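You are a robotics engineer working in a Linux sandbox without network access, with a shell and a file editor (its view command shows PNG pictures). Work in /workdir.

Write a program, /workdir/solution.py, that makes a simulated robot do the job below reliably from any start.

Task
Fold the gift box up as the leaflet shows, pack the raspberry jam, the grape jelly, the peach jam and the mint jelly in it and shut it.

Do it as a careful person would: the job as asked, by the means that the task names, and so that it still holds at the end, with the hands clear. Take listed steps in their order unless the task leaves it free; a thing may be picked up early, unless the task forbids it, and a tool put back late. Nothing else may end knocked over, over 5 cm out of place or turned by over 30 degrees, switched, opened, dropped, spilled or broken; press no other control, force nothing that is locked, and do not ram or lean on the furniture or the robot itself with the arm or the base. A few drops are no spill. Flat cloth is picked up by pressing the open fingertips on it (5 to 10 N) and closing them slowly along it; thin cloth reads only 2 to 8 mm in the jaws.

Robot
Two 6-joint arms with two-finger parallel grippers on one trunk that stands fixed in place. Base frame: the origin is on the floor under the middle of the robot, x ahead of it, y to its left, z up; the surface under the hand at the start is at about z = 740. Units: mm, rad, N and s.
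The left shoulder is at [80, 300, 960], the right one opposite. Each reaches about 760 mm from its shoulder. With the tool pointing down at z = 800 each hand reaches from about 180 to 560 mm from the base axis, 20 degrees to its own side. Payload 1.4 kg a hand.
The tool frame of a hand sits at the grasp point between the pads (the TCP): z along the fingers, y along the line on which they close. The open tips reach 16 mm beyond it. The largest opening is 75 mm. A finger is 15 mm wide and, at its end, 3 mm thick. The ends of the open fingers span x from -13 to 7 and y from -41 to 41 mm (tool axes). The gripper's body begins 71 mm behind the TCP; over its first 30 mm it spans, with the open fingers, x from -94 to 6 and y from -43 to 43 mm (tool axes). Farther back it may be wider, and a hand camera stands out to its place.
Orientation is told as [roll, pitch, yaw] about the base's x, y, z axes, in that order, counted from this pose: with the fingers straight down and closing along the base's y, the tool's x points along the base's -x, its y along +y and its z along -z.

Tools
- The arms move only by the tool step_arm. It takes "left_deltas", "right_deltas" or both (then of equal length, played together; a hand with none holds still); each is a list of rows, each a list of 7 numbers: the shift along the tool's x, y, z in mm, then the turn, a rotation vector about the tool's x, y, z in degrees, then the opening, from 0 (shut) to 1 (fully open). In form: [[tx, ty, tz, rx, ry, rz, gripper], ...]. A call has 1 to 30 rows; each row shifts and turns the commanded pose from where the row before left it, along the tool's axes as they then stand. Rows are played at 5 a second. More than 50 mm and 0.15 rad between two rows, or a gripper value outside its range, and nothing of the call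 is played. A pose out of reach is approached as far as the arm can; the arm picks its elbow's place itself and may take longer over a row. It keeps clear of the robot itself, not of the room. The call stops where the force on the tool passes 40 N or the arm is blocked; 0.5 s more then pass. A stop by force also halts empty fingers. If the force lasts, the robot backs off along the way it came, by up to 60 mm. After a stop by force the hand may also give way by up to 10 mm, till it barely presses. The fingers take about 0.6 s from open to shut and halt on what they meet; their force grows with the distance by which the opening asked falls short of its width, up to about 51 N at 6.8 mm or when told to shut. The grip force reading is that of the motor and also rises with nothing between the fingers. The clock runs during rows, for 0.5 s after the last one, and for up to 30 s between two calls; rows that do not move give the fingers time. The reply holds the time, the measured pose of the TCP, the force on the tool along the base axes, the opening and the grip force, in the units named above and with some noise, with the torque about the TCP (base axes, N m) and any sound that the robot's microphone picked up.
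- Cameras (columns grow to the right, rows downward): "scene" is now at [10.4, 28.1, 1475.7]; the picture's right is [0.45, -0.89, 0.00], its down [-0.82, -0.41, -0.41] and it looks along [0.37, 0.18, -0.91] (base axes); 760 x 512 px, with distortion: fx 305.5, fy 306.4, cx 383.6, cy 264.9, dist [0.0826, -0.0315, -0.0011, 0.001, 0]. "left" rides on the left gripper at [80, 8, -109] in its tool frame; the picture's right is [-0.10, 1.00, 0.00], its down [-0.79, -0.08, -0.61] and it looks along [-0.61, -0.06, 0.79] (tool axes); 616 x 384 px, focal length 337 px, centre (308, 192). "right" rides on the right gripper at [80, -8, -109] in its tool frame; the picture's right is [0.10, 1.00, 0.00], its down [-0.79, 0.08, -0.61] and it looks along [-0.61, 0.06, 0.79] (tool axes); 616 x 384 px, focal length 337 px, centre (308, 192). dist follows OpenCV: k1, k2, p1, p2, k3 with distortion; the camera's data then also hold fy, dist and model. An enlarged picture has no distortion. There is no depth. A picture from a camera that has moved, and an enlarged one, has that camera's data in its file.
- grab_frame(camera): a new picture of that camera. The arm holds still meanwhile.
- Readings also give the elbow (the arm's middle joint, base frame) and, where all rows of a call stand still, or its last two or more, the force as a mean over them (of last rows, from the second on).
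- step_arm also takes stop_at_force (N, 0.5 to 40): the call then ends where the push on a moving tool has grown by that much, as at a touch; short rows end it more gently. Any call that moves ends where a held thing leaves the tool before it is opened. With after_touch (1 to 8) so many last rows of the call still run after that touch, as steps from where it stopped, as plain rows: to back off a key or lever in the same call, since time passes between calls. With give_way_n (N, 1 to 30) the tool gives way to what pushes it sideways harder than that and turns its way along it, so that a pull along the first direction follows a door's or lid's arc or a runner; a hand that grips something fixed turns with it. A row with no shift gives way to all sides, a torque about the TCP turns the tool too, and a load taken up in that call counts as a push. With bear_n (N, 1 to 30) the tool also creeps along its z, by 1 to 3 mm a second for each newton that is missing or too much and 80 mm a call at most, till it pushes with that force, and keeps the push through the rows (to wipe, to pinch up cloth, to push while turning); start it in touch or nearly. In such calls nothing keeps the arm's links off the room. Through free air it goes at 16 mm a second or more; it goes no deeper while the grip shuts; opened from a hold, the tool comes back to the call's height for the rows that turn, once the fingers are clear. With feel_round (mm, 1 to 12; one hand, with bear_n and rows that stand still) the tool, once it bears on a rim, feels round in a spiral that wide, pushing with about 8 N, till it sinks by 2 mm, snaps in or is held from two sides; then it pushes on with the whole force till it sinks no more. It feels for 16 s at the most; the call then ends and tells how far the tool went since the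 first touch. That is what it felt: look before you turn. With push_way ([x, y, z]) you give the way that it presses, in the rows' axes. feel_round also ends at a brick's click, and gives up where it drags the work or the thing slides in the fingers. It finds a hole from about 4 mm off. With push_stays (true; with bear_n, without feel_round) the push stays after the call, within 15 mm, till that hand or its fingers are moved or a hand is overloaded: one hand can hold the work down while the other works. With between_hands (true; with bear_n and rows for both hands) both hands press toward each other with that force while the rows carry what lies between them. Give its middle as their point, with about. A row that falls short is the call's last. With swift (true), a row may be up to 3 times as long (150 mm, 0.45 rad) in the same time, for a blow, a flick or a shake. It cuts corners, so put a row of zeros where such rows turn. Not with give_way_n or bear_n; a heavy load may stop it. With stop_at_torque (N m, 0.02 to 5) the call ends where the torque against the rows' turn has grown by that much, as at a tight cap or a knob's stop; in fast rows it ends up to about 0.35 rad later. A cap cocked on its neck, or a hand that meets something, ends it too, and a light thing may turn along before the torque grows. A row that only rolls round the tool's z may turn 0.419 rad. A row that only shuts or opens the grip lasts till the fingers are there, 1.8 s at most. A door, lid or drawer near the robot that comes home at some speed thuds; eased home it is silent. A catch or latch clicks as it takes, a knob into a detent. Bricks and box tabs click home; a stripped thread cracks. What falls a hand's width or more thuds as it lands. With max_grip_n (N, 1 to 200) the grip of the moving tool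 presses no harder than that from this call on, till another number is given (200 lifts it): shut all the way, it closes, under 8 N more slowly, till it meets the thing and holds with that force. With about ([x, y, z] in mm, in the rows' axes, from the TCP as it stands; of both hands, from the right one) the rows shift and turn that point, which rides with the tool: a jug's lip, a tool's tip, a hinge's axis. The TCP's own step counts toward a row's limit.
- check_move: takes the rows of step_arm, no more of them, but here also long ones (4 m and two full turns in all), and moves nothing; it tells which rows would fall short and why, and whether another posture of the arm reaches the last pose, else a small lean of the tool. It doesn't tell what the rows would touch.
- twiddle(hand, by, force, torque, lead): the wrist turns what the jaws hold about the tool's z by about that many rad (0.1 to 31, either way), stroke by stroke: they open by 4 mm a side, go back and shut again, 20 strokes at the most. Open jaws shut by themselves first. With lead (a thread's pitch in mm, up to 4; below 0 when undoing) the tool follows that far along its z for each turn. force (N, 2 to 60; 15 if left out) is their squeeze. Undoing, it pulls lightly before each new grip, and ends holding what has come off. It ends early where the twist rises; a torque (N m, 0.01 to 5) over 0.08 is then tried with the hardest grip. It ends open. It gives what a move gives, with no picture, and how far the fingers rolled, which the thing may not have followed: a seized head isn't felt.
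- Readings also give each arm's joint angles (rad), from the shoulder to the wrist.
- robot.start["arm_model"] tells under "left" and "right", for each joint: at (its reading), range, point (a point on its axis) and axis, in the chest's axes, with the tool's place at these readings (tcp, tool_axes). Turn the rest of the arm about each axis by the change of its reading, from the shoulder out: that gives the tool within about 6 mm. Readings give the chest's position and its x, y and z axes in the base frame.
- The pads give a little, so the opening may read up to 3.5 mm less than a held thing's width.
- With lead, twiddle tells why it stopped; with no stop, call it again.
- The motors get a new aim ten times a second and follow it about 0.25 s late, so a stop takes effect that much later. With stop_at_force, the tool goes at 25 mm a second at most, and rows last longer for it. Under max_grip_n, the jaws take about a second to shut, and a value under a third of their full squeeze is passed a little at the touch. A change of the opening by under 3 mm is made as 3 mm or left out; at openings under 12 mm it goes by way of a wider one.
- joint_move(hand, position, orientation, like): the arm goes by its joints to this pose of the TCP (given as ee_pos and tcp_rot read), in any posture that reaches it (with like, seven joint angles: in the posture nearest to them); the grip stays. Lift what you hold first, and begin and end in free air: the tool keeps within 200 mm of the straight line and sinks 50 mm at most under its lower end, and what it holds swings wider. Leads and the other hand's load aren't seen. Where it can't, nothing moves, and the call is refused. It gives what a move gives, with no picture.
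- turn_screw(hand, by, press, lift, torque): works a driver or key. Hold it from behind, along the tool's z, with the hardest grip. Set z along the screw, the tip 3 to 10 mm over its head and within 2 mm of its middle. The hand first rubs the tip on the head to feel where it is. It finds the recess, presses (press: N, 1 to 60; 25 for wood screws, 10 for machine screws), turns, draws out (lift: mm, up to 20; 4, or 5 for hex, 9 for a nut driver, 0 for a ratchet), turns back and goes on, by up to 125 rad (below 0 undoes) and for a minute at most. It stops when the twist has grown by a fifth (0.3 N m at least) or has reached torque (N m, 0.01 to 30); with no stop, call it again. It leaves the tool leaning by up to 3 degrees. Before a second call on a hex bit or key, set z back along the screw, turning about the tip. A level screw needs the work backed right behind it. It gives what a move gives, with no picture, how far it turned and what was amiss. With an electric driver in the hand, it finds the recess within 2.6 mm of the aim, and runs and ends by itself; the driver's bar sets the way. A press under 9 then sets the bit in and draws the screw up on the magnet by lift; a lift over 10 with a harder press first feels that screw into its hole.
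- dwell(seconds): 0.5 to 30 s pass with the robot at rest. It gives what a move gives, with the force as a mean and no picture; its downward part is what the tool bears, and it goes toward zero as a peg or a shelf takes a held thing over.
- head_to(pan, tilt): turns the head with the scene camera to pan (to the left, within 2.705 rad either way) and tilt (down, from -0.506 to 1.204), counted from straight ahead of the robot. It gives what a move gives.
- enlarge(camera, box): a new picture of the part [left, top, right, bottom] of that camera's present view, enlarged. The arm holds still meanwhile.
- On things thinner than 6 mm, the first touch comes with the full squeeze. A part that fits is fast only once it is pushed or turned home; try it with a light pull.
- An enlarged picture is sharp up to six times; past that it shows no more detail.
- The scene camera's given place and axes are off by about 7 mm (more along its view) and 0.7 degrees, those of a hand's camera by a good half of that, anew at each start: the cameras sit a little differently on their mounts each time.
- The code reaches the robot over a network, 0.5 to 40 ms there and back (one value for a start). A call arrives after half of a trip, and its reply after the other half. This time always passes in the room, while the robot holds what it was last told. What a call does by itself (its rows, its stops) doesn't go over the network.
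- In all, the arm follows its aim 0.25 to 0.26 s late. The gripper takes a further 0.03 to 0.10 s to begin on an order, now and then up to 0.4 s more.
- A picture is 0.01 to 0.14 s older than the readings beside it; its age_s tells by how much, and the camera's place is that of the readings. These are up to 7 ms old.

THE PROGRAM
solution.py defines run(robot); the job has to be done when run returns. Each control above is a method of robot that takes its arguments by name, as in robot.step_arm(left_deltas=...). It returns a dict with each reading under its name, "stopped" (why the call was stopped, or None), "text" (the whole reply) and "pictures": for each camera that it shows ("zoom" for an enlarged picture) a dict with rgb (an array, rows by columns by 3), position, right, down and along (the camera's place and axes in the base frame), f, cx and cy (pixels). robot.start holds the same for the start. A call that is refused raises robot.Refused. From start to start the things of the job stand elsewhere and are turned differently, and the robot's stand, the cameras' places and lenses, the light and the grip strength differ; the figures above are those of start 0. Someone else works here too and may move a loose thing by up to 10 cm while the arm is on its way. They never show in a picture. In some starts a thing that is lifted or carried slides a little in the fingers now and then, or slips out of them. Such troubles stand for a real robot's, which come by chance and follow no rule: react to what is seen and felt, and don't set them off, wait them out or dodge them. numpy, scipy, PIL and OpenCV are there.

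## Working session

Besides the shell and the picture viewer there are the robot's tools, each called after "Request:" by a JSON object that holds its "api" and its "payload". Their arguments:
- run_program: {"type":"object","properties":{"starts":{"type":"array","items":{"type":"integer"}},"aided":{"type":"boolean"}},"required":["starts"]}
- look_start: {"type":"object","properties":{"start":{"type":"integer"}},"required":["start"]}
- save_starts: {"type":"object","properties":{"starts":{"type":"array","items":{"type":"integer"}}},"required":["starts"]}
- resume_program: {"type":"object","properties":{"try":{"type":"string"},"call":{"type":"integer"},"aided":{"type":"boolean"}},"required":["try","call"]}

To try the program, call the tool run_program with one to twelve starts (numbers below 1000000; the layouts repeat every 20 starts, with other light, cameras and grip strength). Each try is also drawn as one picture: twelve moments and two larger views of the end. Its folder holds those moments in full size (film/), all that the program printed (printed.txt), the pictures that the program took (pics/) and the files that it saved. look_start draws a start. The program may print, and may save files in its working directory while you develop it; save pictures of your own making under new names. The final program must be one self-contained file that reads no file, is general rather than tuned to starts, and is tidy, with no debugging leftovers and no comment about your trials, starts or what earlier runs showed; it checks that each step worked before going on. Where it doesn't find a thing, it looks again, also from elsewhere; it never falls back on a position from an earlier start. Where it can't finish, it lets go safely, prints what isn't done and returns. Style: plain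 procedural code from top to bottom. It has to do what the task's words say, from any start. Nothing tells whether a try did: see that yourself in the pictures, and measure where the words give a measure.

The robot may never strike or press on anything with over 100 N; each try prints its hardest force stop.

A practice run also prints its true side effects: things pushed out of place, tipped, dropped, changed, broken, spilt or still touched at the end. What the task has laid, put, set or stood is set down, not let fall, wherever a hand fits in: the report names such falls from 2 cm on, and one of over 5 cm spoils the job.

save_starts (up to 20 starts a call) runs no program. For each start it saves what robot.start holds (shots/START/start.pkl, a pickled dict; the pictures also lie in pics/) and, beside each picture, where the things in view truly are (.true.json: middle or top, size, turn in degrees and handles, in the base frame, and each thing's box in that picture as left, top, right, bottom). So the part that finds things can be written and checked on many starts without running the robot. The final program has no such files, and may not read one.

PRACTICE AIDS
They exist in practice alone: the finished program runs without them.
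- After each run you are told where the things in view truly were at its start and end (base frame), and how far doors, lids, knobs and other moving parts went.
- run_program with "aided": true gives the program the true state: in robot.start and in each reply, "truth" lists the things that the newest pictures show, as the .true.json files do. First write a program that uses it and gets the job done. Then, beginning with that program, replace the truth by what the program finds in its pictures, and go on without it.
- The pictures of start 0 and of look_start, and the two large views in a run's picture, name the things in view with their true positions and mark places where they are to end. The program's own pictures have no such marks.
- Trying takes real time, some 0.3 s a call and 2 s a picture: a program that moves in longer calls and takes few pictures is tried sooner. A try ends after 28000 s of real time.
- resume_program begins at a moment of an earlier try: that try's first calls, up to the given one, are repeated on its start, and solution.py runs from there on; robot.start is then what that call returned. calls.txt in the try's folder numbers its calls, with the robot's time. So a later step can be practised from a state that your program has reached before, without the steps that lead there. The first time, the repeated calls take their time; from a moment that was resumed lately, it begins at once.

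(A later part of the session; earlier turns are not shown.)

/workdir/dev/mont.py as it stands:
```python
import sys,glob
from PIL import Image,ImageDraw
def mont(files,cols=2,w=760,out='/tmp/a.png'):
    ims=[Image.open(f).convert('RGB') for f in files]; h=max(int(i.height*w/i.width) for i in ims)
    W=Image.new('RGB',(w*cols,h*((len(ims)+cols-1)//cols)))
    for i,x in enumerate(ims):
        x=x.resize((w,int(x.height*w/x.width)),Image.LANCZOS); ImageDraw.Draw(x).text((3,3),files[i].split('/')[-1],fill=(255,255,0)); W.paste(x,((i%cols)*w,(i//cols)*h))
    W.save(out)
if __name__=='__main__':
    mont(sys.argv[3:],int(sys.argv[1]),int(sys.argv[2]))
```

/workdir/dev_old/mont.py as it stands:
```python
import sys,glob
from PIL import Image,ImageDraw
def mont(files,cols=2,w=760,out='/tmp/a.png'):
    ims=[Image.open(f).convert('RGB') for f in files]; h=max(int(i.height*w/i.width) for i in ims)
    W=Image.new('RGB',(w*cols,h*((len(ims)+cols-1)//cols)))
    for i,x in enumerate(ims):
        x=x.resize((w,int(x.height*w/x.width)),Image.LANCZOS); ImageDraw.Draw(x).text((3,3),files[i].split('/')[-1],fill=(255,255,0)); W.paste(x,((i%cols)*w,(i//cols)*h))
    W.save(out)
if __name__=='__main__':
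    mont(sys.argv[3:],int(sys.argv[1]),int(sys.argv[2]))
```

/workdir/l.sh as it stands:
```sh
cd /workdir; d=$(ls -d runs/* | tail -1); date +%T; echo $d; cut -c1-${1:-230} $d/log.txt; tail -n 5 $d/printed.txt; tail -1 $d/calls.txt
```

```bash
cd /workdir; sh l.sh 200; python3 dev/mont.py 2 600 $(ls $(ls -d runs/* | tail -1)/pics/*zoom.png | tail -4)
```

```text
16:00:45
runs/037_start2
 412.1  TRUTH ([400.0, -9.0, 741.0], -91.0, 0) back=90 front=89 LBE=89 LFE=89 LI=108 LO=90 LT=70
 414.3 pinch l 9,121,22 e -1,-1,0 F 0,-1,0 g9 LI=111  
 414.3 31.7
 415.5 push l 10,120,22 e -2,0,0 F -1,0,19 g9   
 416.6 push l 11,120,19 e -3,0,3 F 2,-2,29 g9 LI=109 LT=71  
 417.4 off l 2,124,13 e 1,-1,1 F -1,1,0 g14 back=88 LI=102 LT=77 stopped in row 2 (left hand): the force on the tool passed its limit at 40 N (th stopped in row 2 (left hand): the force on the tool pa
 420.9 seated TRUTH ([355.0, 87.0, 741.0], -89.0, 0) 
 420.9 SAVED s11 call 308
 428.7 jar l 161,282,29 e -3,-1,-2 F 0,0,0 g0   
 434.5 set l 10,75,31 e -2,0,-2 F 0,-1,2 g0   
 436.1 open l 10,75,30 e -2,0,-1 F 0,-2,0 g47   
 444.3 jar l 253,195,29 e -2,0,-2 F 0,0,1 g42   
 450.5 set l 9,27,29 e -1,-1,0 F -1,0,1 g42 RBE=89 RI=98  
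 452.0 open l 9,27,29 e -1,-1,0 F -1,0,0 g47   
 456.2 packed TRUTH ([403.0, 76.0, 783.0], -87.0, 89) RFE=89
 456.2 [('raspb', '182,350,21'), ('grape', '-45,35,21'), ('peach', '72,-502,21'), ('mint ', '168,-437,21')]
 462.1 jar r 78,-502,28 e -2,0,-1 F 0,0,0 g42   left hand out of reach, approached as far as the arm can: row 3 (row 3: the arm would meet the robot's body; short by 16.0 mm and 0.052 rad) | left hand
 468.5 set r 9,-76,31 e -1,1,-2 F 0,1,-1 g42 back=90 RO=90 RT=81  
 470.1 open r 10,-76,30 e -2,1,-1 F 0,1,0 g47   
 479.4 jar r 170,-439,25 e 2,2,2 F -1,0,1 g42   
 486.7 set r 11,-25,29 e -3,1,0 F -2,1,0 g42   
 488.2 open r 13,-23,30 e -5,-1,-1 F 0,2,-1 g47   
 493.4 packed TRUTH ([429.0, 69.0, 783.0], -77.0, 90) 
 493.4 [('raspb', '215,326,21'), ('grape', '-62,55,21'), ('peach', '-37,-67,21'), ('mint ', '-23,-15,21')]
 493.4  TRUTH ([429.0, 69.0, 783.0], -77.0, 90) 
 493.4 SAVED s12 call 349
349 493.4 s enlarge
```

View /tmp/a.png

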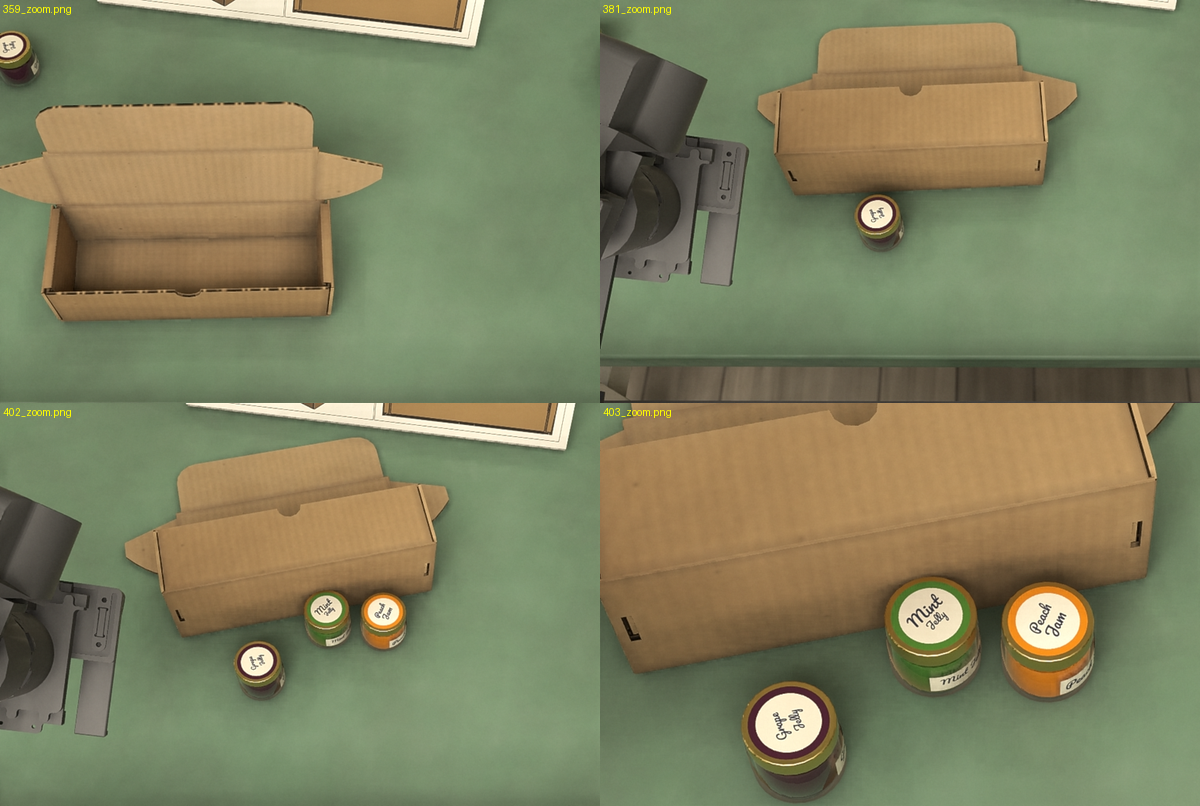

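```bash
cd /workdir; ls; ls dev; wc -l dev/*.py; cat b.sh l.sh; cat dev/a_core.py
```

```text
b.sh
dev
dev_old
l.sh
pics
runs
shots
solution.py
start0
a_core.py
b_vision.py
c_0box.py
c_2jars.py
c_3fold.py
c_5lid.py
calfit.py
calmodel.py
d_dev.py
geo.py
lib0.py
mont.py
off.py
rect.py
rect2.py
x.py
x_cal.py
x_front.py
x_hand.py
  330 dev/a_core.py
  270 dev/b_vision.py
   56 dev/c_0box.py
   37 dev/c_2jars.py
  250 dev/c_3fold.py
   90 dev/c_5lid.py
   63 dev/calfit.py
   35 dev/calmodel.py
   59 dev/d_dev.py
   18 dev/geo.py
   61 dev/lib0.py
   10 dev/mont.py
   70 dev/off.py
   15 dev/rect.py
   25 dev/rect2.py
   15 dev/x.py
   34 dev/x_cal.py
   34 dev/x_front.py
   28 dev/x_hand.py
 1500 total
cd /workdir; cat dev/a_core.py dev/b_vision.py $(ls dev/c_*.py 2>/dev/null) dev/d_dev.py dev/${1:-x}.py > solution.py; python3 -c "import ast;ast.parse(open('solution.py').read())"; date
cd /workdir; d=$(ls -d runs/* | tail -1); date +%T; echo $d; cut -c1-${1:-230} $d/log.txt; tail -n 5 $d/printed.txt; tail -1 $d/calls.txt
"""Fold a roll-end gift box, pack four jars in it and shut it.

Frames: "room" is the base frame as the cameras see it; "box" has its origin on the table under the
middle of the box's floor, x toward the lid, y to the left and z up. Lengths are mm, angles degrees
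unless they are joint angles or rotation vectors.
"""
from types import SimpleNamespace

import cv2
import numpy as np
from scipy.ndimage import map_coordinates
from scipy.optimize import least_squares
from scipy.spatial import cKDTree
from scipy.spatial.transform import Rotation

HANDS = ("left", "right")
SIDE = {"left": 1, "right": -1}
JOINTS = [0, 1, 3, 4, 5, 6]
TABLE = 740.0
DOWN = np.diag([-1.0, 1.0, -1.0])
FULL_GAP = 75.0
TIP_Z = 16.0
TIP = (0.0, 0.0, TIP_Z)

S = SimpleNamespace()


class Trouble(Exception):
    """A step could not be done."""


# ---------------------------------------------------------------- geometry

def turn(vector):
    vector = np.asarray(vector, float)
    angle = np.linalg.norm(vector)
    if angle < 1e-12:
        return np.eye(3)
    x, y, z = vector / angle
    cross = np.array([[0, -z, y], [z, 0, -x], [-y, x, 0]])
    return np.eye(3) + np.sin(angle) * cross + (1 - np.cos(angle)) * (cross @ cross)


def rotvec(matrix):
    return Rotation.from_matrix(matrix).as_rotvec()


def rot_x(degrees):
    return turn([np.radians(degrees), 0, 0])


def rot_y(degrees):
    return turn([0, np.radians(degrees), 0])


def rot_z(degrees):
    return turn([0, 0, np.radians(degrees)])


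def pose(axes=np.eye(3), place=(0, 0, 0)):
    matrix = np.eye(4)
    matrix[:3, :3] = axes
    matrix[:3, 3] = place
    return matrix


def inverse(frame):
    return pose(frame[:3, :3].T, -frame[:3, :3].T @ frame[:3, 3])


def carry(frame, points):
    return np.asarray(points, float) @ frame[:3, :3].T + frame[:3, 3]


def unit(vector):
    vector = np.asarray(vector, float)
    return vector / np.linalg.norm(vector, axis=-1, keepdims=True)


def nearest_rotation(matrix):
    u, _, v = np.linalg.svd(matrix)
    return u @ v


def flat_pose(x, y, yaw):
    return pose(rot_z(yaw), [x, y, TABLE])


def yaw_of(frame):
    return np.degrees(np.arctan2(frame[1, 0], frame[0, 0]))


def between(first, second, share):
    axes = first[:3, :3] @ turn(share * rotvec(first[:3, :3].T @ second[:3, :3]))
    return pose(axes, first[:3, 3] + share * (second[:3, 3] - first[:3, 3]))


def apart(first, second):
    """Distance (mm) and turn (degrees) between two poses."""
    return (np.linalg.norm(second[:3, 3] - first[:3, 3]),
            np.degrees(np.linalg.norm(rotvec(first[:3, :3].T @ second[:3, :3]))))


# ---------------------------------------------------------------- arm model

# What an arm's calibration holds: joint offsets, sag per N m, shift and lean of its foot, and the
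# turn and shift of its camera on the mount. First the usual value, then the usual spread.
OFFSET, SAG, FOOT, LEAN, EYE_TURN, EYE_SHIFT = (slice(0, 6), slice(6, 12), slice(12, 15), slice(15, 18),
                                                slice(18, 21), slice(21, 24))
USUAL = np.r_[np.zeros(6), 0, 0.04, 0.12, 0.45, 0.45, 0.3, np.zeros(12)]
SPREAD = np.r_[[3.0] * 6, 0.01, 0.05, 0.1, 0.15, 0.15, 0.15, [12.0] * 3, 0.4, 0.6, 0.4, [0.4] * 3, [4.0] * 3]
STIFFNESS = np.array([250.0, 300.0, 300.0, 14.0, 14.0, 10.0])


def load_arm(start, hand):
    model = start["arm_model"][hand]
    chest = np.round(start["chest position"])
    return SimpleNamespace(
        zero=np.array(model["at"])[JOINTS], limits=np.array(model["range"])[JOINTS],
        points=np.array(model["point"])[JOINTS] + chest, axes=unit(np.array(model["axis"])[JOINTS]),
        tool=pose(nearest_rotation(np.array(model["tool_axes"]).T), np.array(model["tcp"]) + chest),
        fit=USUAL.copy(), eye=None, views=[], tips=None, aim=None, sent=None, joints=None, bias=None, gap=FULL_GAP)


def chain(arm, joints):
    """The tool's pose and each joint's point and axis by the maker's model."""
    axes, place, points, directions = np.eye(3), np.zeros(3), [], []
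    for point, axis, angle in zip(arm.points, arm.axes, joints - arm.zero):
        points.append(axes @ point + place)
        directions.append(axes @ axis)
        step = turn(axis * angle)
        place = place + axes @ (point - step @ point)
        axes = axes @ step
    return pose(axes, place) @ arm.tool, np.array(points), np.array(directions)


def weight_torques(arm, joints):
    tool, points, axes = chain(arm, joints)
    middles = np.array([points[0], (points[1] + points[2]) / 2, (points[2] + points[3]) / 2, points[4], points[5],
                        carry(tool, [-35, 0, -90])])
    weights = np.array([0, 1.3, 1.0, 0.45, 0.4, 0.7]) * 9.81e-3
    arms = (weights[None, :, None] * (middles[None] - points[:, None]) * np.triu(np.ones((6, 6)))[..., None]).sum(1)
    return axes[:, 1] * arms[:, 0] - axes[:, 0] * arms[:, 1]


def foot_pose(arm, fit):
    return pose(turn(np.radians(fit[LEAN])), arm.points[0] + fit[FOOT]) @ pose(place=-arm.points[0])


def joint_error(fit, torques):
    return np.radians(fit[OFFSET] + fit[SAG] * torques)


def true_pose(arm, joints, fit=None, torques=None):
    """Where the tool really is at these joint readings."""
    fit = arm.fit if fit is None else fit
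    torques = weight_torques(arm, joints) if torques is None else torques
    return foot_pose(arm, fit) @ chain(arm, joints + joint_error(fit, torques))[0]


def solve(arm, target, joints, limits):
    """Joint angles that put the maker's model at the target, and what is left of the way there."""
    scale = np.array([1, 1, 1, 150, 150, 150.0])
    joints = joints.copy()
    for _ in range(40):
        tool, points, axes = chain(arm, joints)
        miss = np.r_[target[:3, 3] - tool[:3, 3], rotvec(target[:3, :3] @ tool[:3, :3].T)] * scale
        if np.linalg.norm(miss) < 0.03:
            break
        jacobian = np.vstack([np.cross(axes, tool[:3, 3] - points).T, axes.T]) * scale[:, None]
        step = np.linalg.solve(jacobian.T @ jacobian + 4 * np.eye(6), jacobian.T @ miss)
        joints = np.clip(joints + step * min(1, 0.4 / np.abs(step).max()), limits[:, 0], limits[:, 1])
    return joints, np.linalg.norm(miss)


def joints_for(arm, target, near=None):
    """Joint readings at which the tool really is at the target, and by how much it misses."""
    near = arm.joints if near is None else near
    error = joint_error(arm.fit, weight_torques(arm, near))
    limits = arm.limits + error[:, None] + [0.02, -0.02]
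    joints, miss = solve(arm, inverse(foot_pose(arm, arm.fit)) @ target, near + error, limits)
    return joints - joint_error(arm.fit, weight_torques(arm, joints - error)), miss


def read_pose(hand):
    axes = Rotation.from_euler("xyz", S.reply[hand + "_tcp_rot"]).as_matrix() @ DOWN
    return pose(axes, S.reply[hand + "_ee_pos"])


def read_joints(hand):
    arm = S.arms[hand]
    return solve(arm, read_pose(hand), np.array(S.reply[hand + "_joint angles"])[JOINTS], arm.limits + [-1, 1])[0]


def load_torques(arm, joints, force, torque=(0, 0, 0), point=(0, 0, 0)):
    """Joint torques (N m) from a force at a point of the tool and a torque, both along the room's axes."""
    tool, points, axes = chain(arm, joints)
    return np.cross(axes, carry(tool, point) - points) @ force / 1000 + axes @ torque


def tool_now(hand, loaded=False):
    arm, joints = S.arms[hand], read_joints(hand)
    torques = weight_torques(arm, joints)
    if loaded:
        torques = torques + load_torques(arm, joints, S.reply[hand + "_force"], S.reply[hand + "_wrist_torque"])
    return true_pose(arm, joints, torques=torques)


def strain(hand, target, force, point=TIP):
    """How far to overshoot each joint so that the tool, held at the target by what it touches, pushes with that force."""
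    arm = S.arms[hand]
    torques = load_torques(arm, joints_for(arm, target)[0], S.box[:3, :3] @ force, point=point)
    return torques * (1 / STIFFNESS + np.radians(arm.fit[SAG]))


def trail(hand):
    """How far each joint stays behind what it was told."""
    arm = S.arms[hand]
    return arm.joints + arm.bias - read_joints(hand)


def gap_now(hand):
    return S.reply[hand + "_finger_gap"]


def felt(hand):
    """The force on the tool along the box's axes."""
    return S.box[:3, :3].T @ S.reply[hand + "_force"]


def where(hand, point=TIP):
    """Where a point of the tool is, in the box's frame."""
    return carry(inverse(S.box) @ tool_now(hand, True), point)


def take_stock(hand):
    """Start the commands afresh from where the hand stands."""
    arm = S.arms[hand]
    arm.joints, arm.bias, arm.sent, arm.aim = read_joints(hand), np.zeros(6), read_pose(hand), tool_now(hand)


# ---------------------------------------------------------------- motion

def play(paths, **options):
    """Play paths {hand: [(pose, gap, bias), ...]}, one entry a row. Returns why it stopped, or None."""
    length = max(len(path) for path in paths.values())
    for first in range(0, length, 30):
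        rows = {}
        for hand, path in paths.items():
            arm = S.arms[hand]
            rows[hand + "_deltas"] = []
            for index in range(first, min(first + 30, length)):
                arm.aim, arm.gap, arm.bias = path[min(index, len(path) - 1)]
                arm.joints, miss = joints_for(arm, arm.aim)
                asked = np.clip(arm.joints + arm.bias, arm.limits[:, 0] + 0.01, arm.limits[:, 1] - 0.01)
                if miss > 2 or np.abs(asked - arm.joints - arm.bias).max() > 0.01:
                    log("MISS", hand, index, miss, arm.joints, asked - arm.joints - arm.bias)
                step = inverse(arm.sent) @ chain(arm, asked)[0]
                shift, spin = step[:3, 3], rotvec(step[:3, :3])
                share = min(1, 49.5 / (np.linalg.norm(shift) + 1e-9), 0.149 / (np.linalg.norm(spin) + 1e-9))
                arm.sent = arm.sent @ pose(turn(share * spin), share * shift)
                row = [*(share * shift), *np.degrees(share * spin), np.clip(arm.gap / FULL_GAP, 0, 1)]
                rows[hand + "_deltas"].append([round(float(value), 4) for value in row])
        S.reply = S.robot.step_arm(**rows, **options)
        S.heard += S.reply["text"]
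        if S.reply["stopped"]:
            for hand in paths:
                take_stock(hand)
            return S.reply["stopped"]
    return None


def to(frame=None, gap=None, push=None, point=TIP, bias=None, pace=None):
    """A station of a path: a pose, a finger gap, and a push (box axes, at a point of the tool) or a joint bias."""
    return SimpleNamespace(frame=frame, gap=gap, push=push, point=point, bias=bias, pace=pace)


def line(hand, stations, pace=25.0, spin=7.0):
    """Rows along straight lines through stations or bare poses."""
    arm = S.arms[hand]
    here, gap, bias, rows = arm.aim, arm.gap, arm.bias, []
    for station in stations:
        station = to(station) if isinstance(station, np.ndarray) else station
        there = here if station.frame is None else station.frame
        new_gap = gap if station.gap is None else station.gap
        new_bias = np.zeros(6) if station.bias is None else station.bias
        if station.push is not None:
            new_bias = new_bias + strain(hand, there, station.push, station.point)
        distance, angle = apart(here, there)
        count = int(np.ceil(max(distance / (station.pace or pace), angle / spin, abs(new_gap - gap) / 25,
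                                np.abs(new_bias - bias).max() / 0.05, 1)))
        for share in np.arange(1, count + 1) / count:
            rows.append((between(here, there, share), gap + share * (new_gap - gap), bias + share * (new_bias - bias)))
        here, gap, bias = there, new_gap, new_bias
    return rows


def swing(hand, target, gap=None):
    """Rows that take the hand through free air, turning as its joints allow and never sinking on the way."""
    arm = S.arms[hand]
    gap = arm.gap if gap is None else gap
    end, _ = joints_for(arm, target, arm.zero * [0, 1, 1, 1, 1, 0])
    fine = []
    for share in np.linspace(0, 1, 13):
        frame = true_pose(arm, arm.joints + share * (end - arm.joints))
        fine.append((pose(frame[:3, :3], arm.aim[:3, 3] + share * (target[:3, 3] - arm.aim[:3, 3]))))
    lengths = np.r_[0, np.cumsum([max(np.divide(apart(a, b), (42, 7.5))) for a, b in zip(fine, fine[1:])])]
    marks = np.interp(np.linspace(0, lengths[-1], int(lengths[-1]) + 2)[1:], lengths + np.arange(13) * 1e-9, np.arange(13))
    frames = [between(fine[min(int(m), 11)], fine[min(int(m), 11) + 1], m - min(int(m), 11)) for m in marks]
    return [(frame, gap, np.zeros(6)) for frame in frames[:-1] + [target]]


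def go(hand, *stations, pace=25.0, **options):
    return play({hand: line(hand, stations, pace)}, **options)


def fly(targets, gap=None):
    """Take hands through free air to their targets {hand: pose}."""
    play({hand: swing(hand, target, gap) for hand, target in targets.items()})
    for hand in targets:
        if apart(S.arms[hand].sent, read_pose(hand))[0] > 4:
            take_stock(hand)
            go(hand, targets[hand])


def begin(robot):
    S.robot, S.reply, S.heard = robot, robot.start, ""
    S.arms = {hand: load_arm(robot.start, hand) for hand in HANDS}
    for hand in HANDS:
        take_stock(hand)
```

```bash
cd /workdir; cat dev/b_vision.py dev/c_0box.py dev/c_2jars.py
```

```text
# ---------------------------------------------------------------- cameras

# The left half of the flat blank's outline, from the thumb notch round to the tuck flap.
HALF_OUTLINE = [
    (-95.8, 0), (-96.6, 4), (-98.8, 7.4), (-102.2, 9.7), (-106.2, 10.5), (-106.2, 121.3), (-104.5, 121.3),
    (-104, 132.5), (-88.8, 157.5), (-48.8, 157.5), (-45, 154), (-43.3, 154), (-43.3, 189.5), (-39.5, 189.5),
    (-36.3, 258.3), (-9, 258.3), (-8, 261.3), (8, 261.3), (9, 258.3), (36.3, 258.3), (39.5, 189.5), (43.3, 189.5),
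    (43.3, 154), (45, 154), (48.8, 157.5), (88.8, 157.5), (104, 132.5), (104.5, 121.3), (109, 121.3), (112.5, 131),
    (120, 143.5), (131, 156), (142.5, 168.5), (160.5, 168.5), (180, 113.3), (186.5, 113.3), (186.5, 108), (224, 108),
    (234, 105.5), (241, 99), (244.5, 90), (245, 84)]
OUTLINE = np.array(HALF_OUTLINE + [(x, -y) for x, y in HALF_OUTLINE[:0:-1]], float)
CARD = 3.0
TIP_CORNERS = np.array([[6.2, 39.0, TIP_Z], [6.2, -39.0, TIP_Z]])


def along_outline(corners, step):
    """Points spread along a clockwise outline, and the outward direction at each."""
    points, normals = [], []
    for a, b in zip(corners, np.roll(corners, -1, 0)):
        count = max(1, int(np.linalg.norm(b - a) / step))
        direction = unit(b - a)
        points += [a + (k + 0.5) / count * (b - a) for k in range(count)]
        normals += [[-direction[1], direction[0]]] * count
    return np.array(points), np.array(normals)


def told_pose(picture):
    return pose(nearest_rotation(np.array([picture["right"], picture["down"], picture["along"]]).T), picture["position"])


def project(picture, camera, points):
    """Pixel coordinates (a pixel's middle is at a half) of points, for a camera at that pose."""
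    local = carry(inverse(camera), points)
    depth = np.maximum(local[..., 2], 1.0)
    x, y = local[..., 0] / depth, local[..., 1] / depth
    if picture.get("dist") is not None:
        k1, k2, p1, p2, k3 = picture["dist"]
        r = np.minimum(x * x + y * y, 2.6)
        gain = 1 + r * (k1 + r * (k2 + r * k3))
        x, y = x * gain + 2 * p1 * x * y + p2 * (r + 2 * x * x), y * gain + p1 * (r + 2 * y * y) + 2 * p2 * x * y
    return np.stack([picture["cx"] + picture["f"] * x, picture["cy"] + picture.get("fy", picture["f"]) * y], -1)


def on_level(picture, camera, pixels, height):
    """Where the rays through pixels of an undistorted picture meet a level plane."""
    pixels = np.asarray(pixels, float)
    rays = np.concatenate([(pixels - [picture["cx"], picture["cy"]]) / picture["f"], np.ones_like(pixels[..., :1])], -1)
    rays = rays @ camera[:3, :3].T
    return camera[:3, 3] + rays * (height - camera[2, 3]) / np.minimum(rays[..., 2:], -1e-3)


def sample(image, pixels, outside=0.0):
    return map_coordinates(image, [pixels[..., 1] - 0.5, pixels[..., 0] - 0.5], order=1, cval=outside)


def redness(picture):
    """Positive on card, negative on the green table, near zero on the robot and the walls."""
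    rgb = picture["rgb"].astype(np.float32)
    return cv2.GaussianBlur((rgb[..., 0] - rgb[..., 1]) / (rgb.mean(2) + 10), (0, 0), 0.8)


def hand_eye(arm, fit=None):
    fit = arm.fit if fit is None else fit
    return arm.eye @ pose(turn(np.radians(fit[EYE_TURN])), fit[EYE_SHIFT])


def hand_picture(hand):
    """A new picture of a hand's camera, with the camera's true pose under "at"."""
    S.reply = {**S.reply, **S.robot.grab_frame(camera=hand)}
    picture, arm = dict(S.reply["pictures"][hand]), S.arms[hand]
    if arm.eye is None:
        arm.eye = inverse(read_pose(hand)) @ told_pose(picture)
    picture["at"] = tool_now(hand) @ hand_eye(arm)
    return picture


def scene_picture(points=None):
    """A new picture of the head's camera, enlarged round the points if there are any."""
    if points is None:
        reply = S.robot.grab_frame(camera="scene")
        S.wide = picture = dict(reply["pictures"]["scene"])
    else:
        pixels = project(S.wide, S.wide["at"], points)
        size = np.array(S.wide["rgb"].shape[1::-1], float)
        half = min(max(np.ptp(pixels, axis=0) / size), 1) * size / 2
        middle = np.clip((pixels.min(0) + pixels.max(0)) / 2, half, size - half)
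        reply = S.robot.enlarge(camera="scene", box=[int(v) for v in np.r_[middle - half, middle + half]])
        picture = dict(reply["pictures"]["zoom"])
    S.reply = {**S.reply, **reply}
    picture["at"] = told_pose(picture) @ S.scene_error
    return picture


def from_above(picture, image, xs, ys, height):
    """The image redrawn on a level grid: rows along xs, columns along ys."""
    grid = np.stack(np.meshgrid(xs, ys, [height], indexing="ij"), -1)[:, :, 0]
    pixels = (project(picture, picture["at"], grid) - 0.5).astype(np.float32)
    return cv2.remap(image, pixels[..., 0], pixels[..., 1], cv2.INTER_LINEAR)


def spot_blank(picture):
    """Rough pose of the flat blank anywhere on the table, and how well it matches (0 to 1)."""
    cell = 4.0
    xs, ys = np.arange(-150, 950, cell), np.arange(-750, 750, cell)
    view = np.clip(from_above(picture, redness(picture), xs, ys, TABLE + CARD) / 0.15, -1, 1)
    best = (-1, None)
    for yaw in np.arange(-46, 47, 2.0):
        corners = OUTLINE @ rot_z(yaw)[:2, :2].T / cell + 75
        inside = cv2.fillPoly(np.zeros((151, 151), np.uint8), [np.int32(corners[:, ::-1] * 16)], 1, shift=4)
        kernel = np.ones((9, 9), np.uint8)
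        model = 2.0 * inside - cv2.dilate(inside, kernel) - 0.8 * cv2.erode(inside, kernel)
        score = cv2.matchTemplate(view, model.astype(np.float32), cv2.TM_CCORR) / np.abs(model).sum()
        row, column = np.unravel_index(score.argmax(), score.shape)
        if score.max() > best[0]:
            best = (score.max(), flat_pose(xs[row + 75], ys[column + 75], yaw))
    return best[1], best[0]


def nudged(camera, change):
    """The camera turned about itself (300 units a radian) and shifted."""
    return pose(turn(change[:3] / 300) @ camera[:3, :3], camera[:3, 3] + change[3:])


def fit_camera(picture, camera):
    """Pose of the camera in the flat blank's frame, from a guess. Also how sure it is, and the edge points seen."""
    points, normals = along_outline(OUTLINE, 2.0)
    red = redness(picture)
    rgb = picture["rgb"].astype(np.float32)
    near = np.ones((7, 7), np.uint8)
    border = (cv2.dilate(np.uint8((red > 0.08) & (rgb[..., 1] > 1.1 * rgb[..., 2])), near)
              & cv2.dilate(np.uint8(red < -0.08), near)
              & (np.uint8(red > 0) - cv2.erode(np.uint8(red > 0), np.ones((3, 3), np.uint8))))
    pixels = np.argwhere(border)[::4, ::-1] + 0.5
    if len(pixels) < 30:
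        return camera, np.zeros((6, 6)), 0
    tree, change = cKDTree(points), np.zeros(6)

    def on_blank(change):
        return on_level(picture, nudged(camera, change), pixels, 2.0)[:, :2]

    for reach in (20, 20, 14, 10, 10, 7, 5, 4, 3, 2, 2, 1, 1):
        distance, index = tree.query(on_blank(change))
        close = distance < 3 * reach + 2
        change = least_squares(
            lambda c: np.r_[((on_blank(c) - points[index]) * normals[index]).sum(1)[close], 0.05 * c],
            change, loss="cauchy", f_scale=reach / 1.5, max_nfev=6).x
    for reach in (6, 5):
        camera = nudged(camera, change)
        facing = ((camera[:2, 3] - points) * normals).sum(1) > 0
        edge = np.c_[points, np.where(facing, 0, CARD)]
        spots = project(picture, camera, edge)
        run = project(picture, camera, edge + np.c_[normals[:, 1], -normals[:, 0], np.zeros(len(edge))]) - spots
        across = unit(np.c_[run[:, 1], -run[:, 0]] + 1e-9)
        steps = np.arange(-reach, reach + 0.01, 0.25)
        probes = spots[:, None] + steps[:, None] * across[:, None]
        colour, profile = sample(red, probes), sample(rgb[..., 1] - rgb[..., 0], probes)
        seen = (colour[:, :4].mean(1) > 0.08) & (colour[:, -4:].mean(1) < -0.08)
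        low, high = profile[:, :4].mean(1, keepdims=True), profile[:, -4:].mean(1, keepdims=True)
        found = spots + across * (reach + 0.125 - 0.25 * np.clip((profile - low) / (high - low + 1e-6), 0, 1).sum(1))[:, None]
        result = least_squares(
            lambda c: np.r_[((project(picture, nudged(camera, c), edge) - found) * across).sum(1)[seen], 0.02 * c],
            np.zeros(6), loss="cauchy", f_scale=0.5)
        change = result.x
    return nudged(camera, change), result.jac.T @ result.jac / 4, int((np.abs(result.fun[:-6]) < 1).sum())


def find_fingertips(picture, eye):
    """Pixels of the open fingers' outer corners, or None where they don't stand out."""
    found = []
    for u, v in project(picture, eye, TIP_CORNERS):
        left, top = int(u - 35), int(v - 35)
        patch = picture["rgb"][top:top + 80, left:left + 70, 1].astype(np.float32)
        patch = cv2.GaussianBlur(cv2.resize(patch, None, fx=4, fy=4, interpolation=cv2.INTER_CUBIC), (0, 0), 1.5)
        _, labels = cv2.connectedComponents(np.uint8(patch < (np.percentile(patch[-60:], 15) + np.median(patch[:40])) / 2))
        rows, columns = np.nonzero(labels == np.bincount(labels[-1], minlength=2)[1:].argmax() + 1)
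        if len(rows) < 1500 or rows.min() < 8:
            return None
        found.append([left + (columns[rows < rows.min() + 8].mean() + 0.5) / 4, top + rows.min() / 4])
    return np.array(found)


# ---------------------------------------------------------------- calibration

def refit_arm(arm):
    """Fit the arm's errors to the views that its camera has had of the blank and of its own fingertips."""
    def misses(fit):
        parts = [(fit - USUAL) / SPREAD]
        eye = hand_eye(arm, fit)
        for joints, torques, seen, weight in arm.views:
            camera = true_pose(arm, joints, fit, torques) @ eye
            parts.append(weight @ np.r_[300 * rotvec(camera[:3, :3] @ seen[:3, :3].T), camera[:3, 3] - seen[:3, 3]])
        if arm.tips is not None:
            parts.append((project(arm.lens, eye, TIP_CORNERS) - arm.tips).ravel() / 0.5)
        return np.concatenate(parts)

    result = least_squares(misses, arm.fit, x_scale=SPREAD, loss="soft_l1", f_scale=2.0, max_nfev=12)
    arm.fit = result.x
    return np.linalg.norm(result.fun[24:24 + 6 * len(arm.views)].reshape(-1, 6), axis=1)


def view_blank(hand):
    """Add a view of the flat blank to the hand's calibration. Tells whether it was of use."""
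    arm = S.arms[hand]
    picture = hand_picture(hand)
    camera, sureness, count = fit_camera(picture, inverse(S.box) @ picture["at"])
    tips = find_fingertips(picture, hand_eye(arm, USUAL))
    if tips is not None:
        arm.tip_views = getattr(arm, "tip_views", []) + [tips]
        arm.lens, arm.tips = picture, np.median(arm.tip_views, axis=0)
    if count < 120:
        return False
    to_room = np.kron(np.eye(2), S.box[:3, :3])
    doubt = to_room @ np.linalg.inv(sureness) @ to_room.T + np.diag([0.5, 0.5, 0.5, 0.6, 0.6, 0.6]) ** 2
    joints = read_joints(hand)
    arm.views.append((joints, weight_torques(arm, joints), S.box @ camera, np.linalg.cholesky(np.linalg.inv(doubt)).T))
    misses = refit_arm(arm)
    arm.aim = true_pose(arm, arm.joints)
    log(hand, "view", count, "misses", misses, "tips", None if tips is None else tips.ravel())
    return True


def viewing_pose(hand, yaw, lean_x, lean_y, spot, height):
    """A pose at that height from which the hand's camera sees the spot of the box just above its fingertips."""
    side = SIDE[hand]
    axes = rot_x(side * lean_x) @ rot_y(lean_y) @ rot_z(side * yaw) @ DOWN
    ray, eye = axes @ unit([-0.45, 0, 0.89]), axes @ [80, 0, -109]
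    target = carry(S.box, [spot[0], side * spot[1], 0])
    return pose(axes, target - ray * (height + eye[2]) / -ray[2] - eye)


VIEWS = [(0, 0, 0, (40, 90), 210), (-60, 0, 0, (40, 90), 160), (-100, -10, 0, (20, 130), 130),
         (-45, 15, -25, (20, 110), 130), (0, -40, 0, (0, 130), 130), (40, 0, 15, (40, 120), 130),
         (0, 0, -10, (60, 140), 110), (-80, -25, 15, (-30, 90), 130), (-20, 0, 0, (-20, -60), 150)]


def park_pose(hand):
    return pose(rot_z(-20 * SIDE[hand]) @ DOWN, [230, 450 * SIDE[hand], 960])


def park(*hands):
    fly({hand: park_pose(hand) for hand in hands}, FULL_GAP)


def survey_blank():
    """Find the flat blank with the head's camera and trim that camera's pose by it."""
    S.scene_error = np.eye(4)
    S.robot.head_to(pan=0.0, tilt=1.12)
    S.box, match = spot_blank(scene_picture())
    picture = scene_picture(carry(S.box, [[x, y, 0] for x in (-125, 265) for y in (-280, 280)]))
    camera, _, count = fit_camera(picture, inverse(S.box) @ picture["at"])
    seen = picture["at"] @ inverse(camera)
    S.box = flat_pose(seen[0, 3], seen[1, 3], yaw_of(seen))
    S.scene_error = inverse(picture["at"]) @ S.box @ camera
    S.wide["at"] = S.wide["at"] @ S.scene_error
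    log("blank", S.box[:3, 3], yaw_of(S.box), match, count)


def calibrate(hand):
    arm = S.arms[hand]
    for view in VIEWS:
        target = viewing_pose(hand, *view)
        joints, miss = joints_for(arm, target, arm.zero * [0, 1, 1, 1, 1, 0])
        if miss < 1 and target[0, 3] > 190:
            fly({hand: target}, FULL_GAP)
            view_blank(hand)
        else:
            log("skip", view, target[:3, 3], miss)
    park(hand)



# ---------------------------------------------------------------- the box

def mirrored(half):
    return half + [(x, -y) for x, y in half[::-1]]


def make_panels():
    """Each panel's parent, a point and the axis of its crease, and its outline on the flat blank."""
    notch = [(-95.8, 0.1), (-96.6, 4), (-98.8, 7.4), (-102.2, 9.7), (-106.2, 10.5)]
    corner = [(185.8, 108), (224, 108), (234, 105.5), (241, 99), (244.5, 90), (245, 84)]
    panels = {
        "floor": (None, (0, 0), (1, 0), mirrored([(-41.5, 123.3), (41.5, 123.3)])),
        "front": ("floor", (-41.5, 0), (0, 1), mirrored(notch + [(-106.2, 120), (-41.5, 120)])),
        "back": ("floor", (41.5, 0), (0, -1), mirrored([(41.5, 120), (106.2, 120)])),
        "lid": ("back", (106.2, 0), (0, -1), mirrored([(106.2, 112), (185.8, 112)])),
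        "tuck": ("lid", (185.8, 0), (0, -1), mirrored(corner))}
    ear = [(45, 120), (45, 154), (48.8, 157.5), (88.8, 157.5), (104, 132.5), (104.5, 120)]
    wing = [(109, 112), (109, 121.3), (112.5, 131), (120, 143.5), (131, 156), (142.5, 168.5), (160.5, 168.5), (180, 113.3),
            (180, 112)]
    inner = [(39.5, 195.1), (36.3, 258.3), (9, 258.3), (8, 261.3)]
    for hand, side in SIDE.items():
        for name, parent, crease, outline in (
                ("front ear", "front", 120, [(-x, y) for x, y in ear]),
                ("back ear", "back", 120, ear),
                ("wing", "lid", 112, wing),
                ("outer", "floor", 123.3, [(-43.3, 123.3), (-43.3, 188.3), (43.3, 188.3), (43.3, 123.3)]),
                ("top", hand + " outer", 188.3, [(-39.5, 188.3), (-39.5, 195.1), (39.5, 195.1), (39.5, 188.3)]),
                ("inner", hand + " top", 195.1, inner + [(-x, y) for x, y in inner[::-1]])):
            panels[hand + " " + name] = (parent, (0, side * crease), (side, 0), [(x, side * y) for x, y in outline])
    return {name: SimpleNamespace(parent=parent, point=np.r_[point, CARD / 2], axis=np.r_[axis, 0.0],
                                  outline=np.array(outline, float))
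            for name, (parent, point, axis, outline) in panels.items()}


PANELS = make_panels()


def panel_frames(angles):
    """For each panel, the pose that takes its points from the flat blank to the box folded by these angles."""
    frames = {None: np.eye(4)}
    for name, panel in PANELS.items():
        axes = turn(panel.axis * np.radians(angles.get(name, 0)))
        frames[name] = frames[panel.parent] @ pose(axes, panel.point - axes @ panel.point)
    return frames


def tool_axes(yaw=0, lean_y=0, lean_x=0):
    """Fingers down, turned by yaw, then leant so that the tips point toward the box's +y and +x by these angles."""
    return rot_x(lean_y) @ rot_y(-lean_x) @ rot_z(yaw) @ DOWN


def at(axes, place, point=TIP):
    """The pose with these axes that puts a point of the tool at a place, all in the box's frame."""
    return S.box @ pose(axes, np.asarray(place, float) - axes @ np.asarray(point, float))


# ---------------------------------------------------------------- jars

JAR_HEIGHT = 42.0
JAR_WIDTH = 43.0
PACK_LEAN = 40


def ease(hand, frame):
    """How far (rad) the arm stays from its limits at this pose; negative where it can't get there."""
    arm = S.arms[hand]
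    joints, miss = joints_for(arm, frame, arm.zero * [0, 1, 1, 1, 1, 0])
    return min(np.min(joints - arm.limits[:, 0]), np.min(arm.limits[:, 1] - joints), 2.45 - joints[2]) - miss / 10


def jar_grip(place, yaw, lean, height=29):
    """The pose that holds a jar standing at a place of the table."""
    axes = tool_axes(0, 0, lean)
    return flat_pose(place[0], place[1], yaw) @ pose(axes, [lean / 10, 0, height] - axes @ TIP)


def pick_jar(hand, place, lean):
    grips = [jar_grip(place, yaw, lean) for yaw in range(-90, 91, 15)]
    grip = max(grips, key=lambda grip: min(ease(hand, grip), ease(hand, raised(grip, 80)), 0.4) - 0.001 * abs(yaw_of(grip @ pose(DOWN))))
    fly({hand: raised(grip, 80)}, FULL_GAP)
    go(hand, raised(grip, 30), to(raised(grip, -2), pace=15))
    go(hand, to(gap=0), max_grip_n=25); st(hand, "jar")
    go(hand, raised(grip, 85), pace=35)


def pack_jar(hand, y):
    axes = tool_axes(0, 0, PACK_LEAN)
    fly({hand: at(axes, (-70, y * 0.5 + SIDE[hand] * 90, 115))})
    go(hand, at(axes, (-30, y, 112)), at(axes, (-6, y, 108)), at(axes, (4, y, 76)), to(at(axes, (8, y, 29)), pace=10)); st(hand, "set")
    go(hand, to(gap=47), to(), max_grip_n=200); st(hand, "open")
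    go(hand, to(at(axes, (4, y, 60)), pace=12), at(axes, (-20, y, 100)), at(axes, (-70, y * 0.5 + SIDE[hand] * 90, 115)))
```

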